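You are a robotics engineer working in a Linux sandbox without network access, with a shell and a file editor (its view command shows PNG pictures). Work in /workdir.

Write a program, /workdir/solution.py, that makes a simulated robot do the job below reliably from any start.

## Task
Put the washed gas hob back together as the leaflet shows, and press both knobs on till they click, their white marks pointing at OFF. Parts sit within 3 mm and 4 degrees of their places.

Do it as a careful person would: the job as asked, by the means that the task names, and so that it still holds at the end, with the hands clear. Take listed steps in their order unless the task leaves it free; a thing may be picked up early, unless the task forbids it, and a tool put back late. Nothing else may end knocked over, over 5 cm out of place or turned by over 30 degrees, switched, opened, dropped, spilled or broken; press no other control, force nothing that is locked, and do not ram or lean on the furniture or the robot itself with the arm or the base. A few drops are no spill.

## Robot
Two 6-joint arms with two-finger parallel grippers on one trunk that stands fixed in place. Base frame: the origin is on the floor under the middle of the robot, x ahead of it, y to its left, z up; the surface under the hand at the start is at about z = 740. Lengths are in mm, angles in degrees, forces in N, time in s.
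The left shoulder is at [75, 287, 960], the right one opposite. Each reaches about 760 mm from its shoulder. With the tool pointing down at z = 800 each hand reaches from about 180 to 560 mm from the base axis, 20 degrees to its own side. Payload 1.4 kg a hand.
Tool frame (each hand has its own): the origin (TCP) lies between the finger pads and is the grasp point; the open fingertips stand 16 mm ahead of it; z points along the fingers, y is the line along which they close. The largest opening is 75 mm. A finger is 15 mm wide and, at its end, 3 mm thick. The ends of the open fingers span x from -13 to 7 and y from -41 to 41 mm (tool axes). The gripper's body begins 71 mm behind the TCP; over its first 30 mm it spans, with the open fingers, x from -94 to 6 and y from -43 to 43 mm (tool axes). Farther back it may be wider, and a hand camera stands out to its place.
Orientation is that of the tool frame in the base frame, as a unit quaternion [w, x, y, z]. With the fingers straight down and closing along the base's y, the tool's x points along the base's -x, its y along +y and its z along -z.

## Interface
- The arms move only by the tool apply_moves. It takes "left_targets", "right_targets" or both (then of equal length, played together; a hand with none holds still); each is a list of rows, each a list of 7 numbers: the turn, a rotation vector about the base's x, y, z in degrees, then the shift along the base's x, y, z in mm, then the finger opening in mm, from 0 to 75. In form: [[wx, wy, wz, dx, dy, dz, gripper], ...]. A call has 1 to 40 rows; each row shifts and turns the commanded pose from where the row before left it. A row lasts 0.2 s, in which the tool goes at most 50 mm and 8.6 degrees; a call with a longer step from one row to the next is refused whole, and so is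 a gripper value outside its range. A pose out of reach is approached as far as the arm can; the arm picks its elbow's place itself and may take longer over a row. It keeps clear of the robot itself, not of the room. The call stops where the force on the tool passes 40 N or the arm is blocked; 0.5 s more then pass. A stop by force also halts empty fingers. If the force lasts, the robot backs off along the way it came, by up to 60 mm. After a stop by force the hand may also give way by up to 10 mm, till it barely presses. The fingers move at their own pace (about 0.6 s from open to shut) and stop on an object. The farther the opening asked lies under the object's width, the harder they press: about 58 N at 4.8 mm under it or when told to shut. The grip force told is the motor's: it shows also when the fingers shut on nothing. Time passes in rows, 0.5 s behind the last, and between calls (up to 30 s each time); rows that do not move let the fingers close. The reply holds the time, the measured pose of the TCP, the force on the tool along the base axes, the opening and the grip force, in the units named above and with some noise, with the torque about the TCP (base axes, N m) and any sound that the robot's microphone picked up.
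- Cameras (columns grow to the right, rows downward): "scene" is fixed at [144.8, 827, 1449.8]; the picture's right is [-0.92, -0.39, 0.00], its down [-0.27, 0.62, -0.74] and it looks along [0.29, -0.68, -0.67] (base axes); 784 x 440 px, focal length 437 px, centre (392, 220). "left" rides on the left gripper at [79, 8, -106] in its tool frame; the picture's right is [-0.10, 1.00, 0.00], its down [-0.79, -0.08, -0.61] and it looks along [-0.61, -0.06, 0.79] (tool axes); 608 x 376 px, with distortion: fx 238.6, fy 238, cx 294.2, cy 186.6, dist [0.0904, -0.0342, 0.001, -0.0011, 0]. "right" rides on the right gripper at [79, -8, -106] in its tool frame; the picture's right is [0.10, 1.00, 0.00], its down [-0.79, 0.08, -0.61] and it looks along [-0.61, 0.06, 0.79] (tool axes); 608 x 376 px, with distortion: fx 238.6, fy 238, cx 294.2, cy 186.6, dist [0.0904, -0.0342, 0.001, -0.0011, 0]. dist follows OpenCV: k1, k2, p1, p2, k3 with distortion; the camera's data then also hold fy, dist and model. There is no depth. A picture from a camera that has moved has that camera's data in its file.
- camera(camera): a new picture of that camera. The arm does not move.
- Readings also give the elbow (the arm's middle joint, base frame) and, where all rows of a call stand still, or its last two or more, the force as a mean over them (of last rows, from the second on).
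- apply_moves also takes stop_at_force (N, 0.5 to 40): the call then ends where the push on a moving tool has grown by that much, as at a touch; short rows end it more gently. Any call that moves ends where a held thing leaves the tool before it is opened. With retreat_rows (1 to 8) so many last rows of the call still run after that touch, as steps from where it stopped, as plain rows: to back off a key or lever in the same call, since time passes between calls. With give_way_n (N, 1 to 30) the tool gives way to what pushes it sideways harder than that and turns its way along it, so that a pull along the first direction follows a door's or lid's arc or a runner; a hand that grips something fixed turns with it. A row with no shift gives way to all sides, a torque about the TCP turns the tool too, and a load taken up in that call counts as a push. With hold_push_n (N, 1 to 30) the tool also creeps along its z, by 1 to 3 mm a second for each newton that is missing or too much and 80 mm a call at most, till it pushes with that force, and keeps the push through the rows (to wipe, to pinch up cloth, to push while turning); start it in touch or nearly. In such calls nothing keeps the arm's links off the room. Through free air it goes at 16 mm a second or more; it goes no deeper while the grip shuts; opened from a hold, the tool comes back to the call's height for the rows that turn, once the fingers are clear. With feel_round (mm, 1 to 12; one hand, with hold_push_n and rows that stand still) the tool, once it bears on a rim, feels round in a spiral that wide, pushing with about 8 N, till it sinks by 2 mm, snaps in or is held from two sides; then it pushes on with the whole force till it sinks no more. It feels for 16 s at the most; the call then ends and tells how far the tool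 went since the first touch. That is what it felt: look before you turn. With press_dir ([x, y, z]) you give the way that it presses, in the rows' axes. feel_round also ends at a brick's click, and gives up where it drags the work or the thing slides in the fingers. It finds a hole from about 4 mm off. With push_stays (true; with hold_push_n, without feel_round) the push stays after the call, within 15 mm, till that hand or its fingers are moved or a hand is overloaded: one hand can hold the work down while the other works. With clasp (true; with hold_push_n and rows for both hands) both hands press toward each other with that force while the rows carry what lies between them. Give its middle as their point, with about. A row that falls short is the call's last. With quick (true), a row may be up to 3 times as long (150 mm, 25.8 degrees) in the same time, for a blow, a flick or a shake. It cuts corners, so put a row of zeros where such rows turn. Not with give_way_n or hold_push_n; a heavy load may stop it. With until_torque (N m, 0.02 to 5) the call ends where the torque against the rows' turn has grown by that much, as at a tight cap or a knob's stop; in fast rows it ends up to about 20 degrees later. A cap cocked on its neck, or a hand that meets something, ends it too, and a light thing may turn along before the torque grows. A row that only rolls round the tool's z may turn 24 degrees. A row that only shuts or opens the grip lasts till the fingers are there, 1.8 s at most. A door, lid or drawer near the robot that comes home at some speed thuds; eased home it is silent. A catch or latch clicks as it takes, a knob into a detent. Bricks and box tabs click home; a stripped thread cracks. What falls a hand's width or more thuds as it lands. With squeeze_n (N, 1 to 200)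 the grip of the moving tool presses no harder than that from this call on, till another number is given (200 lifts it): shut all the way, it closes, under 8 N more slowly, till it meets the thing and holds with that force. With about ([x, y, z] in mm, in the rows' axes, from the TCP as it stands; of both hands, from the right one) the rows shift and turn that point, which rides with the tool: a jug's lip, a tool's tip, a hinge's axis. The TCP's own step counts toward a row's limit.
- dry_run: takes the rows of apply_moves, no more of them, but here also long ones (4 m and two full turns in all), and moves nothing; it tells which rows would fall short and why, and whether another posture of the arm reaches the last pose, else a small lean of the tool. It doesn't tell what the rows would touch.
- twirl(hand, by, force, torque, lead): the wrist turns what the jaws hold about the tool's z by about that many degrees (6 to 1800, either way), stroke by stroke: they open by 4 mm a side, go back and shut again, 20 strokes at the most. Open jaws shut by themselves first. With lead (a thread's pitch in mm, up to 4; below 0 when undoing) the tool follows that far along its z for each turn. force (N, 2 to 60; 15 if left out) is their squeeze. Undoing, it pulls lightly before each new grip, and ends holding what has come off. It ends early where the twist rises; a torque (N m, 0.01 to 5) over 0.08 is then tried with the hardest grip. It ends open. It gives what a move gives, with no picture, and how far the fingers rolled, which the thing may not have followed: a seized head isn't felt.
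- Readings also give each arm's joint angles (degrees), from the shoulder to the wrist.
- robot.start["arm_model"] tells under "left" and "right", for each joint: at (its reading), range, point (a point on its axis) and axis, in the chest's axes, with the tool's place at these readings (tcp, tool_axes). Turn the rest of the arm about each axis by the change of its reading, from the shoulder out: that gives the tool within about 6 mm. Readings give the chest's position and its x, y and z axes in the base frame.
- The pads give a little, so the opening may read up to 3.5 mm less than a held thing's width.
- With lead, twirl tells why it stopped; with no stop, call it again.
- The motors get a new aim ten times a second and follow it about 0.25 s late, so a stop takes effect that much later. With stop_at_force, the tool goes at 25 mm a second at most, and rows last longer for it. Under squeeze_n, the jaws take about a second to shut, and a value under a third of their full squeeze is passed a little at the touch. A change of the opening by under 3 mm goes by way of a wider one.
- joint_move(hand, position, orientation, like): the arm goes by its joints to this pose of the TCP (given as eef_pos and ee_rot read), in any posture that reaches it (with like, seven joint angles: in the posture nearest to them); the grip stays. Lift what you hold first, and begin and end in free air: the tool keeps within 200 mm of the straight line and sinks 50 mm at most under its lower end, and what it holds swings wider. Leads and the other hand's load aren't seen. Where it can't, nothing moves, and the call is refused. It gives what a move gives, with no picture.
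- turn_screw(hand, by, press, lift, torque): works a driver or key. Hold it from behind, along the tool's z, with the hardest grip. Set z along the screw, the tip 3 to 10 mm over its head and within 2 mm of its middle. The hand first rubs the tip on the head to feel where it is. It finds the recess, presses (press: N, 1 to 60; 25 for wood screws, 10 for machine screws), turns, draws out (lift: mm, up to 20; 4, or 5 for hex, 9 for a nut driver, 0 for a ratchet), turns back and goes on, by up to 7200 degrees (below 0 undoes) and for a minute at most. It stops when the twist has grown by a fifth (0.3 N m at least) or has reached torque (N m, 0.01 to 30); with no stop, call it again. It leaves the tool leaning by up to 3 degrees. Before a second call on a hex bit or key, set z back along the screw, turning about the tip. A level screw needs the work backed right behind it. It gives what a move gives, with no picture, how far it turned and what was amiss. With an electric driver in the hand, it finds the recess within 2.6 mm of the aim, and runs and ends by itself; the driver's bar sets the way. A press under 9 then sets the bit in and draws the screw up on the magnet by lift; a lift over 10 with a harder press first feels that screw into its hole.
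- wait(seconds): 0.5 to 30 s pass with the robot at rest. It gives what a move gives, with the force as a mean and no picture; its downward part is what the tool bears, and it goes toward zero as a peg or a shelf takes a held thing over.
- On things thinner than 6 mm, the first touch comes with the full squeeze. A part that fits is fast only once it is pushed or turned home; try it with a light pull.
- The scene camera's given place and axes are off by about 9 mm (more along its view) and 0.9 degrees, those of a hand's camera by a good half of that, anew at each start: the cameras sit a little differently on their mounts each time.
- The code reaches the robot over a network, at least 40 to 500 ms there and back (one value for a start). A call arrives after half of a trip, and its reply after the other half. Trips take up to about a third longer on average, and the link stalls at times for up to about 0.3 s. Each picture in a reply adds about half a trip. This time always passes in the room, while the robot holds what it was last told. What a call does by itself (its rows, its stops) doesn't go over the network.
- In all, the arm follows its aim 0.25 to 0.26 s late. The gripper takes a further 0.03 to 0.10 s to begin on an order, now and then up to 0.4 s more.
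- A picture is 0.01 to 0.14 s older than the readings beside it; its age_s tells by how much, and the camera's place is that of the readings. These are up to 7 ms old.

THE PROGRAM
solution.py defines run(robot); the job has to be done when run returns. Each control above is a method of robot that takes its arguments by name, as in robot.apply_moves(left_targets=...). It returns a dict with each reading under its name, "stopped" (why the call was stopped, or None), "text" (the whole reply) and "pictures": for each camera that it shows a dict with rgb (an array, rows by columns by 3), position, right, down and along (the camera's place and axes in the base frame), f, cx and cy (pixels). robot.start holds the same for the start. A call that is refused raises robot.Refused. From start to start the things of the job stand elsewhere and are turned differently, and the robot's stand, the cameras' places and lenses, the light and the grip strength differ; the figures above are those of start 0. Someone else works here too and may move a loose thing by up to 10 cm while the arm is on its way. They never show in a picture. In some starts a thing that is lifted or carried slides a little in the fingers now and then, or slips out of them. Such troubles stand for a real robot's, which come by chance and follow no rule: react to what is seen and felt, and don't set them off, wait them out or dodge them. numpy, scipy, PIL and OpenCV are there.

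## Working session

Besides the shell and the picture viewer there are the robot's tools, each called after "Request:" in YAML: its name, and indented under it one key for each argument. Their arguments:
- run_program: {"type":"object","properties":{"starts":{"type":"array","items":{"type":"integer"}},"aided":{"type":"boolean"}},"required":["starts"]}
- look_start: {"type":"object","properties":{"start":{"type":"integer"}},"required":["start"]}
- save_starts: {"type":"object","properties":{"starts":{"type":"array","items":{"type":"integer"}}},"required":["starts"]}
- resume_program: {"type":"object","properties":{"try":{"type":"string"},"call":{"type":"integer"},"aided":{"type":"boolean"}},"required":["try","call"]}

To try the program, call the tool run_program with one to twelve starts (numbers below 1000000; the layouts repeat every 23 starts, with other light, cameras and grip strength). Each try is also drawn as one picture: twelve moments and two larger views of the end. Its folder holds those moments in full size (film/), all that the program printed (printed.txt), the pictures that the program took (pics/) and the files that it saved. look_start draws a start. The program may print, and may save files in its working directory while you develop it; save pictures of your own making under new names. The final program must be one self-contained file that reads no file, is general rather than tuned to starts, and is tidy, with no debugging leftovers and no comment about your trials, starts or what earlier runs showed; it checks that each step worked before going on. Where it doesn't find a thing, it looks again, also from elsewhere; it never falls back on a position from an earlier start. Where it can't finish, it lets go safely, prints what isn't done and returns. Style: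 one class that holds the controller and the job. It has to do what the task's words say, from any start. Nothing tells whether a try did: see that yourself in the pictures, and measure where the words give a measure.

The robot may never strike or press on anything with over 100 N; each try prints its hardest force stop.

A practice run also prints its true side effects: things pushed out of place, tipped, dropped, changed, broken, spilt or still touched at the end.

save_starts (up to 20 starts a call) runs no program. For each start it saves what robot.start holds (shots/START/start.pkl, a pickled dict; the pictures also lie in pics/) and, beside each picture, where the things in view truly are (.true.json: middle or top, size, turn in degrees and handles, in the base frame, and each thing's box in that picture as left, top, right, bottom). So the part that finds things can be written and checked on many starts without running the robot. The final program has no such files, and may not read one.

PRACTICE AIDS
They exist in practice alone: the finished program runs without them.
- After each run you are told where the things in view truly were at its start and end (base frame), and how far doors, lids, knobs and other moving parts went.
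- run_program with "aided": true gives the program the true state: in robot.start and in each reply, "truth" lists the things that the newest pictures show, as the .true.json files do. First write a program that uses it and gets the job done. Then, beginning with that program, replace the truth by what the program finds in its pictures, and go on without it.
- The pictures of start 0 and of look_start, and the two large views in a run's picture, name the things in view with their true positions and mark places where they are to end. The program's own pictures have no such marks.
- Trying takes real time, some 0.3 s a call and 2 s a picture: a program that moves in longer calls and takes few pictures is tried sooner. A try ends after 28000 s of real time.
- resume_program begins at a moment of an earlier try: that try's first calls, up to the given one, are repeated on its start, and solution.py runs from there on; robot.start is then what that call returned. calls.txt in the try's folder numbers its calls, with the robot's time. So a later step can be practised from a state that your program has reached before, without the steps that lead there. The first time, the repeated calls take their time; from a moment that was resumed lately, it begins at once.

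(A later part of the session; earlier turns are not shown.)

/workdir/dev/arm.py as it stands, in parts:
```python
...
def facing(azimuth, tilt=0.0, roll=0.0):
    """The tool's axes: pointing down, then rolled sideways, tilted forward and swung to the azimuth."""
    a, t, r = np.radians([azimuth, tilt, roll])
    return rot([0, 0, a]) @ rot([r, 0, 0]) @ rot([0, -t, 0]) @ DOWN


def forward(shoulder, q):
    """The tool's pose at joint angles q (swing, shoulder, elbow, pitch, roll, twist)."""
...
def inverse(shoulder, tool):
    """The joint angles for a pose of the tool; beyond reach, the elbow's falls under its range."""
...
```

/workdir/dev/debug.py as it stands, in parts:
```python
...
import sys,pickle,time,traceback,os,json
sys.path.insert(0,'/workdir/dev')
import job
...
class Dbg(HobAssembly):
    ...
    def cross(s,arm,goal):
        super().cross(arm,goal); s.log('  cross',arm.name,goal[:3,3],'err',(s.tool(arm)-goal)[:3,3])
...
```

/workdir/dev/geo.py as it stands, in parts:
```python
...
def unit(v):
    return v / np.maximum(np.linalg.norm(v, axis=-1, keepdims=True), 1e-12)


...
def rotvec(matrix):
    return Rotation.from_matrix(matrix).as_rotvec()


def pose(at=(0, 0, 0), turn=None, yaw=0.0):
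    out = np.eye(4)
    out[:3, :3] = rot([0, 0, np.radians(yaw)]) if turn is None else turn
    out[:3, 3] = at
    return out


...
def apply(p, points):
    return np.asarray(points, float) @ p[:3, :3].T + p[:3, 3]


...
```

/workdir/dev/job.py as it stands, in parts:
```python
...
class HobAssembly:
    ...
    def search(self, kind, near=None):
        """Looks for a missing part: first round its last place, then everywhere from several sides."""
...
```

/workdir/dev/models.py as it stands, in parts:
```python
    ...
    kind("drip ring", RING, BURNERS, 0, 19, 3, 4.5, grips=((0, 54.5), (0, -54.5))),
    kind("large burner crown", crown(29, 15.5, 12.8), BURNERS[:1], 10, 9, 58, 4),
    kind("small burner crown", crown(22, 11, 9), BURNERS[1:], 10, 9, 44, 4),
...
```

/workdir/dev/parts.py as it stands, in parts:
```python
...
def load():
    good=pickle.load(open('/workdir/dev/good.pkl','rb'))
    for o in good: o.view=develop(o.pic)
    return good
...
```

View /tmp/a.png

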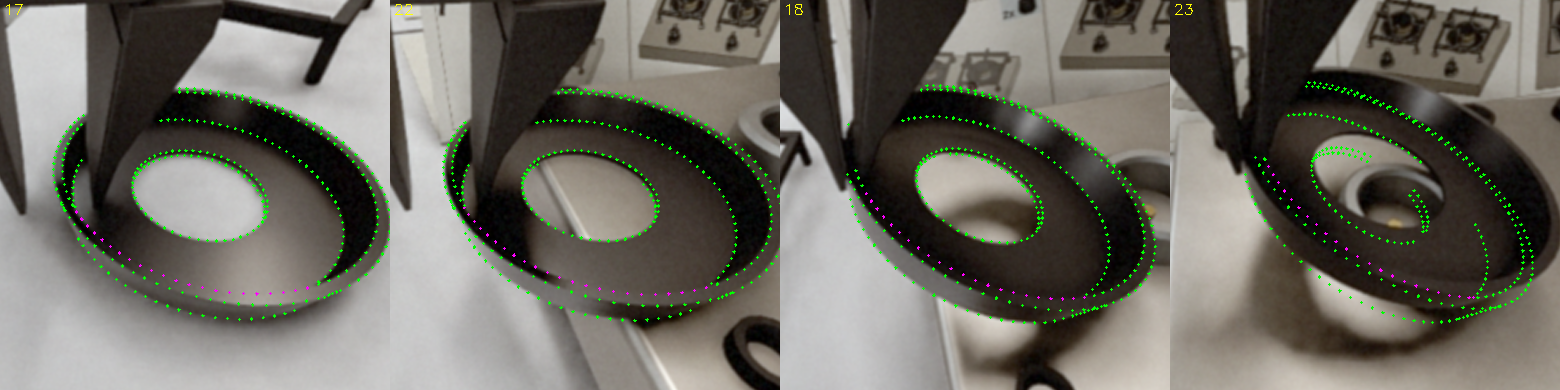

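```bash
cd /workdir; grep "REPLY" runs/009_start3/log.txt | grep -v "\['stops so far: 1'\]" | cut -c1-400; grep -v "stops so far: 1'\]" runs/009_start3/log.txt | sed -n '/INSTALL drip ring 1/,$p' | cut -d' ' -f1,3- | sed 's/large burner //; s/   */ /g' | cut -c1-200 | head -14;  grep -v "stops so far: 1'\]" runs/009_start3/log.txt | sed -n '/INSTALL small burner cap/,$p' | cut -d' ' -f1,3- | sed 's/large burner //; s/   */ /g' | cut -c1-200 | head -10
```

```text
46 121   REPLY ['stops so far: 1', 'stopped in row 8 (left hand): the arm was blocked; the commanded pose is now the measured one']
272 412   REPLY ['right hand out of reach, approached as far as the arm can: row 37 (row 37: the arm would meet the other arm; short by 13.0 mm and 1.0 degrees)', 'stops so far: 1']
273 413   REPLY ['right hand out of reach, approached as far as the arm can: row 2 (row 2: the arm would meet the other arm; short by 20.0 mm and 2.0 degrees)', 'stops so far: 1']
274 414   REPLY ['right hand out of reach, approached as far as the arm can: row 2 (row 2: the arm would meet the other arm; short by 20.0 mm and 2.0 degrees)', 'stops so far: 1']
275 416   REPLY ['right hand out of reach, approached as far as the arm can: row 2 (row 2: the arm would meet the other arm; short by 21.0 mm and 2.0 degrees)', 'stops so far: 1']
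385 544   REPLY ["right hand out of reach, approached as far as the arm can: row 1 (row 1: the arm would meet the robot's body; short by 5.0 mm and 1.0 degrees)", 'stops so far: 1']
390 550   REPLY ["right hand out of reach, approached as far as the arm can: row 2 (row 2: the arm would meet the robot's body; short by 7.0 mm and 0.0 degrees)", 'stops so far: 1']
395 556   REPLY ["right hand out of reach, approached as far as the arm can: row 2 (row 2: the arm would meet the robot's body; short by 3.0 mm and 0.0 degrees)", 'stops so far: 1']
400 562   REPLY ["right hand out of reach, approached as far as the arm can: row 2 (row 2: the arm would meet the robot's body; short by 7.0 mm and 0.0 degrees)", 'stops so far: 1']
114 INSTALL drip ring 1
114 PLAN drip ring right grip (0, 54.5) tilt 10 az -19 -> 35 cost 0.4 final [507.8 -86.2 791. ] 0.3s
115 cross left [ 290. 354.8 1010. ] err [-5.9 1.6 1.6]
116 cross right [ 306.1 -337.9 801.7] err [ 0.8 0.6 -1.7]
117 look 36 right hob 0.80 84 innov [1.3 0.3 -0.8 | -0.1 0.0 -0.1]
117 examine drip ring q 0.67 share 0.67 n 158 [-0.5 0.5 0.4 | 0.2 0.2 -0.0]
120 settle [ 0. 0.9 18.6] [-2.1 -0.3 -3. ] [-2.3 -0.5 -3.1] [-0.4 0.5 -1.1]
122 settle [-0.4 0.5 18.4] [1.3 0.2 1.7] [0.1 0.4 0.5]
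123 look 37 right hob 0.20 6 innov [-0.1 -0.1 0.1 | 0.0 0.0 0.0]
123 examine drip ring q 0.60 share 0.60 n 132 [0.3 -0.2 0.5 | 0.1 0.1 -0.1]
124 fingers 0 5.5 moved [-0.4 -1. 0.1]
126 cross right [473.9 -43.1 851.5] err [-0.4 0.1 0. ]
127 look 38 right hob 0.82 311 innov [0.1 1.3 0.8 | -0.1 0.1 -0.1]
127 examine drip ring q 0.14 share 0.14 n 45 [0.1 0.7 -0.4 | -0.5 -0.1 0.0]
381 INSTALL small burner cap 0
381 PLAN small burner cap right grip (0, 0) tilt 10 az 30 -> 25 cost 0.5 final [507.8 -86.2 812.5] 0.1s
382 cross right [ 251.7 -165.8 799.4] err [7.4 3.6 4.8]
383 look 97 right hob 0.71 20 innov [-0.0 -0.0 -0.0 | 0.0 -0.0 -0.0]
383 examine small burner cap q 0.75 share 0.75 n 46 [1.4 -1.3 -0.5 | 0.1 0.0 -2.7]
384 settle [ 6.1 4.8 25.4] [-1. 1. 0.8]
385 PLAN small burner cap right grip (0, 0) tilt 10 az 37 -> 25 cost 0.5 final [507.8 -86.2 812.5] 0.2s
386 cross right [ 253.3 -167.4 798.9] err [-3.4 -4.7 -3.8]
387 look 98 right hob 1.00 22 innov [-0.0 -0.0 -0.0 | 0.0 -0.0 -0.0]
387 examine small burner cap q 0.79 share 0.79 n 48 [-0.9 2.9 0.3 | 0.1 0.0 0.0]
```

```bash
cd /workdir; cat > solution.py <<'E'
import sys,re,pickle; sys.path.insert(0,'/workdir/dev')
from debug import *
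def run(robot):
    d=Dbg(robot); L,R=d.arms; out=[]
    d.cross(L,pose((200,420,1020),facing(45,15))); d.cross(R,pose((420,-200,900),facing(0,15)))
    def row(a,b): return [*map(float,np.degrees(rotvec(b[:3,:3]@a[:3,:3].T))),*map(float,(b-a)[:3,3]),75.]
    def probe(tag,a,b,n=30):
        c=forward(R.shoulder,R.aim); r=robot.dry_run(right_targets=[row(c,a)]+[[0,0,0,*map(float,(b-a)[:3,3]/n),75.]]*n)
        out.append((tag,a,b,r['text'])); print(tag,r['text'][:400].replace('\n',' | '),file=d.f,flush=True)
    for z in(760,830):
      for y in(-300,-160,-30,100):
        for az,t in((0,10),(35,10),(70,10),(35,35),(70,35),(0,35)):
            if y>=100 and az==0: continue
            probe((z,y,az,t),pose((380,y,z),facing(az,t)),pose((80,y,z),facing(az,t)))
    for park in(pose((200,420,1020),facing(45,15)),pose((290,350,1010),facing(0,15))):
        d.cross(L,park)
        for x in(230,300,420):
            probe(('other',x),pose((x,0,800),facing(65,40)),pose((x,360,800),facing(65,40)))
    pickle.dump(out,open('probe.pkl','wb'))
E
```

```text
(no output)
```

Request:
run_program:
  starts: [3]

```text
start 3: the program ran to its end; ended at 23 s after 54 calls; force stops 0; side effects: none; picture: runs/010_start3/film.png
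truly, at the start (base frame, mm): gas hob middle [492.0, 12.0, 776.0], turned -95.0 degrees; drip ring middle [441.0, 365.0, 748.0], turned -48.0 degrees; large burner crown middle [267.0, -249.0, 749.0], turned -94.0 degrees; large burner cap middle [275.0, 190.0, 748.0], turned -79.0 degrees; pan support middle [632.0, 351.0, 765.0], turned 159.0 degrees; knob bezel middle [291.0, 15.0, 744.0], turned -83.0 degrees; drip ring middle [301.0, -388.0, 748.0], turned 165.0 degrees; small burner crown middle [303.0, 304.0, 749.0], turned 151.0 degrees; small burner cap middle [264.0, -162.0, 748.0], turned -105.0 degrees; pan support middle [502.0, -358.0, 765.0], turned -121.0 degrees; knob bezel middle [303.0, -51.0, 744.0], turned -105.0 degrees; hob knob middle [280.0, 89.0, 755.0], turned 78.0 degrees; hob knob middle [342.0, -278.0, 755.0], turned -45.0 degrees; potato middle [480.0, 790.0, 937.0], turned 90.0 degrees
truly, at the end (base frame, mm): gas hob middle [492.0, 12.0, 776.0], turned -95.0 degrees; drip ring middle [441.0, 365.0, 748.0], turned -48.0 degrees; large burner crown middle [267.0, -249.0, 749.0], turned -94.0 degrees; large burner cap middle [275.0, 190.0, 748.0], turned -79.0 degrees; pan support middle [632.0, 351.0, 765.0], turned 159.0 degrees; knob bezel middle [291.0, 15.0, 744.0], turned -83.0 degrees; drip ring middle [301.0, -388.0, 748.0], turned 165.0 degrees; small burner crown middle [303.0, 304.0, 749.0], turned 151.0 degrees; small burner cap middle [264.0, -162.0, 748.0], turned -105.0 degrees; pan support middle [502.0, -358.0, 765.0], turned -121.0 degrees; knob bezel middle [303.0, -51.0, 744.0], turned -105.0 degrees; hob knob middle [280.0, 89.0, 755.0], turned 78.0 degrees; hob knob middle [342.0, -278.0, 755.0], turned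 -45.0 degrees; leaflet middle [749.0, 10.0, 873.0], turned -90.0 degrees
```

```bash
cd /workdir; cat > /tmp/v.py <<'E'
import sys,re,pickle; sys.path.insert(0,'/workdir/dev')
from arm import *
O=pickle.load(open('runs/010_start3/probe.pkl','rb'))
print(O[1][3][:700]); print(O[-1][3][:500])
E
python /tmp/v.py
```

```text
right hand would fall short: row 14, 15, 16, 17, 18, 19, 20, 21, 22, 23, 24, 25, 26, 27, 28, 29, 30, 31 (row 14: the arm would meet the robot's body; short by 8.0 mm and 0.0 degrees; no clear posture reaches the last pose from here)
right hand would fall short: row 22, 23, 24, 25, 26, 27, 28, 29, 30, 31 (row 22: the arm is stretched; short by 8.0 mm and 0.0 degrees; no clear posture reaches the last pose from here)
```

```bash
cd /workdir; cat > /tmp/v.py <<'E'
import sys,re,pickle; sys.path.insert(0,'/workdir/dev')
from arm import *
np.set_printoptions(precision=0,suppress=True,linewidth=200)
O=pickle.load(open('runs/010_start3/probe.pkl','rb')); sh=np.array([60,-300,960.])
for tag,a,b,t in O:
    m=re.search(r'\(row (\d+): ([^;]*); short by ([\d.]+)',t)
    if not m: print(tag,'ok'); continue
    n=int(m[1]); T=a.copy(); T[:3,3]+=(b-a)[:3,3]*(n-1)/30-unit((b-a)[:3,3])*float(m[3]); q=inverse(sh,T)
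    print(tag,n,m[2][8:].replace('would meet the',''),'|',T[:2,3],'cam',apply(T,(79,-8,-106)),'wrist',apply(T,(-44,0,-167)),np.degrees(q))
E
python /tmp/v.py
```

```text
(760, -300, 0, 10) 12  robot's body | [ 278. -300.] cam [ 182. -308.  851.] wrist [ 292. -300.  932.] [  0.  14. 147.   9.  -0.   0.]
(760, -300, 35, 10) 14  robot's body | [ 258. -300.] cam [ 184. -362.  851.] wrist [ 270. -292.  932.] [  2.  10. 152.  10.   5.  32.]
(760, -300, 70, 10) 17  robot's body | [ 230. -300.] cam [ 205. -393.  851.] wrist [ 235. -287.  932.] [  4.   5. 158.  13.   9.  65.]
(760, -300, 35, 35) 11  robot's body | [ 291. -300.] cam [ 193. -379.  802.] wrist [ 242. -334.  922.] [-11.   8. 163. -17.  24.  40.]
(760, -300, 70, 35) 16  robot's body | [ 237. -300.] cam [ 202. -421.  802.] wrist [ 217. -356.  922.] [-20.   7. 160.  12.  35.  90.]
(760, -300, 0, 35) 8  robot's body | [ 319. -300.] cam [ 193. -308.  802.] wrist [ 259. -300.  922.] [  0.  11. 163. -29.  -0.   0.]
(760, -160, 0, 10) 12  robot's body | [ 278. -160.] cam [ 182. -168.  851.] wrist [ 292. -160.  932.] [ 31.  20. 137.  14.  -5. -31.]
(760, -160, 35, 10) 14  robot's body | [ 258. -160.] cam [ 184. -222.  851.] wrist [ 270. -152.  932.] [ 35.  18. 141.  11.  -0.  -0.]
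(760, -160, 70, 10) 17  robot's body | [ 230. -160.] cam [ 205. -253.  851.] wrist [ 235. -147.  932.] [ 41.  14. 147.  11.   5.  28.]
(760, -160, 35, 35) 11  robot's body | [ 291. -160.] cam [ 193. -239.  802.] wrist [ 242. -194.  922.] [ 30.  12. 160. -27.   3.   4.]
(760, -160, 70, 35) 16  robot's body | [ 237. -160.] cam [ 202. -281.  802.] wrist [ 217. -216.  922.] [ 28.   7. 166. -20.  22.  36.]
(760, -160, 0, 35) 8  robot's body | [ 319. -160.] cam [ 193. -168.  802.] wrist [ 259. -160.  922.] [ 35.  17. 151. -18. -19. -30.]
(760, -30, 0, 10) 12  robot's body | [279. -30.] cam [183. -38. 851.] wrist [293. -30. 932.] [ 49.  34. 114.  26.  -8. -49.]
(760, -30, 35, 10) 14  robot's body | [258. -30.] cam [184. -92. 851.] wrist [270. -22. 932.] [ 53.  32. 117.  21.  -3. -18.]
(760, -30, 70, 10) 17  robot's body | [230. -30.] cam [ 205. -123.  851.] wrist [235. -17. 932.] [ 58.  29. 122.  19.   2.  12.]
(760, -30, 35, 35) 11  robot's body | [291. -30.] cam [ 193. -109.  802.] wrist [242. -64. 922.] [ 52.  24. 139. -17. -10. -14.]
(760, -30, 70, 35) 16  robot's body | [237. -30.] cam [ 202. -151.  802.] wrist [217. -86. 922.] [ 54.  20. 147. -21.   9.  13.]
(760, -30, 0, 35) 8  robot's body | [319. -30.] cam [193. -38. 802.] wrist [259. -30. 922.] [ 54.  30. 126.   2. -27. -48.]
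(760, 100, 35, 10) 14  robot's body | [258. 100.] cam [184.  38. 851.] wrist [270. 108. 932.] [ 63.  51.  81.  39.  -5. -27.]
(760, 100, 70, 10) 17  robot's body | [230. 100.] cam [205.   7. 851.] wrist [235. 113. 932.] [67. 49. 85. 36.  1.  3.]
(760, 100, 35, 35) 11  robot's body | [292. 100.] cam [194.  21. 802.] wrist [243.  66. 922.] [ 63.  40. 108.   0. -16. -24.]
(760, 100, 70, 35) 16  robot's body | [237. 100.] cam [202. -21. 802.] wrist [217.  44. 922.] [ 66.  35. 118.  -8.   3.   4.]
(830, -300, 0, 10) 15  robot's body | [ 247. -300.] cam [ 151. -308.  921.] wrist [ 261. -300. 1002.] [  0.  -8. 147.  31.  -0.   0.]
(830, -300, 35, 10) 20  robot's body | [ 203. -300.] cam [ 129. -362.  921.] wrist [ 215. -292. 1002.] [  3. -20. 156.  36.   5.  32.]
(830, -300, 70, 10) 18  robot's body | [ 216. -300.] cam [ 191. -393.  921.] wrist [ 221. -287. 1002.] [  5. -17. 153.  39.   9.  65.]
(830, -300, 35, 35) 18  robot's body | [ 218. -300.] cam [ 120. -379.  872.] wrist [ 169. -334.  992.] [-17. -38. 167.  28.  27.  47.]
(830, -300, 70, 35) 17  robot's body | [ 225. -300.] cam [ 190. -421.  872.] wrist [ 205. -356.  992.] [-21. -15. 155.  41.  35.  91.]
(830, -300, 0, 35) 14  robot's body | [ 258. -300.] cam [ 132. -308.  872.] wrist [ 198. -300.  992.] [  0. -32. 167.  10.  -0.   0.]
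(830, -160, 0, 10) 22  robot's body | [ 177. -160.] cam [  81. -168.  921.] wrist [ 191. -160. 1002.] [ 47.  -9. 148.  34.  -7. -46.]
(830, -160, 35, 10) 20  robot's body | [ 203. -160.] cam [ 129. -222.  921.] wrist [ 215. -152. 1002.] [ 44.  -5. 145.  30.  -2.  -9.]
(830, -160, 70, 10) 18  robot's body | [ 216. -160.] cam [ 191. -253.  921.] wrist [ 221. -147. 1002.] [ 44.  -3. 143.  31.   4.  26.]
(830, -160, 35, 35) 17  robot's body | [ 228. -160.] cam [ 130. -239.  872.] wrist [ 179. -194.  992.] [ 42. -24. 164.   5.  -4.  -5.]
(830, -160, 70, 35) 17  robot's body | [ 225. -160.] cam [ 190. -281.  872.] wrist [ 205. -216.  992.] [ 30. -20. 160.  11.  22.  34.]
(830, -160, 0, 35) 21  robot's body | [ 192. -160.] cam [  66. -168.  872.] wrist [ 132. -160.  992.] [ 63. -20. 159.  23. -31. -58.]
(830, -30, 0, 10) 22  robot's body | [176. -30.] cam [ 80. -38. 921.] wrist [ 190.  -30. 1002.] [ 64.  14. 123.  38.  -9. -64.]
(830, -30, 35, 10) 20  robot's body | [203. -30.] cam [129. -92. 921.] wrist [ 215.  -22. 1002.] [ 61.  17. 120.  34.  -4. -26.]
(830, -30, 70, 10) 18  robot's body | [216. -30.] cam [ 191. -123.  921.] wrist [ 221.  -17. 1002.] [ 60.  18. 119.  34.   2.   9.]
(830, -30, 35, 35) 18  robot's body | [217. -30.] cam [ 119. -109.  872.] wrist [168. -64. 992.] [ 65.   3. 143.   3. -17. -26.]
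(830, -30, 70, 35) 17  robot's body | [225. -30.] cam [ 190. -151.  872.] wrist [205. -86. 992.] [ 56.   2. 144.  -0.   8.  12.]
(830, -30, 0, 35) 21  robot's body | [191. -30.] cam [ 65. -38. 872.] wrist [131. -30. 992.] [ 75.  10. 131.  28. -34. -72.]
(830, 100, 35, 10) 20  robot's body | [202. 100.] cam [128.  38. 921.] wrist [ 214.  108. 1002.] [ 69.  40.  84.  48.  -6. -34.]
(830, 100, 70, 10) 18  robot's body | [216. 100.] cam [191.   7. 921.] wrist [ 221.  113. 1002.] [69. 41. 82. 47.  0.  1.]
(830, 100, 35, 35) 18  robot's body | [217. 100.] cam [119.  21. 872.] wrist [168.  66. 992.] [ 74.  26. 111.  14. -21. -33.]
(830, 100, 70, 35) 17  robot's body | [225. 100.] cam [190. -21. 872.] wrist [205.  44. 992.] [ 67.  24. 116.   5.   2.   2.]
('other', 230) 1  robot's body | [230. -14.] cam [ 183. -134.  830.] wrist [199. -81. 956.] [ 58.  10. 148. -19.   5.   6.]
('other', 300) 27 is stretched | [300. 307.] cam [253. 187. 830.] wrist [269. 240. 956.] [69. 79. 23. 37. -2. -3.]
('other', 420) 22 is stretched | [420. 244.] cam [373. 124. 830.] wrist [389. 177. 956.] [55. 81. 21. 39.  6.  7.]
('other', 230) 1  robot's body | [230. -14.] cam [ 183. -134.  830.] wrist [199. -81. 956.] [ 58.  10. 148. -19.   5.   6.]
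('other', 300) 26  other arm | [300. 288.] cam [253. 168. 830.] wrist [269. 221. 956.] [68. 69. 45. 26. -2. -2.]
('other', 420) 22 is stretched | [420. 244.] cam [373. 124. 830.] wrist [389. 177. 956.] [55. 81. 21. 39.  6.  7.]
```

```bash
cd /workdir; ls; wc -l dev/*.py
```

```text
dev
pics
runs
shots
solution.py
start0
  102 dev/arm.py
   81 dev/debug.py
   36 dev/fitfinger.py
   11 dev/fitfinger2.py
   56 dev/fithob.py
   11 dev/fithob2.py
  356 dev/geo.py
  543 dev/job.py
   30 dev/kin.py
   49 dev/kincal.py
   36 dev/kincal2.py
  102 dev/models.py
   16 dev/mont.py
   24 dev/off.py
   40 dev/parts.py
   53 dev/util.py
 1546 total
```

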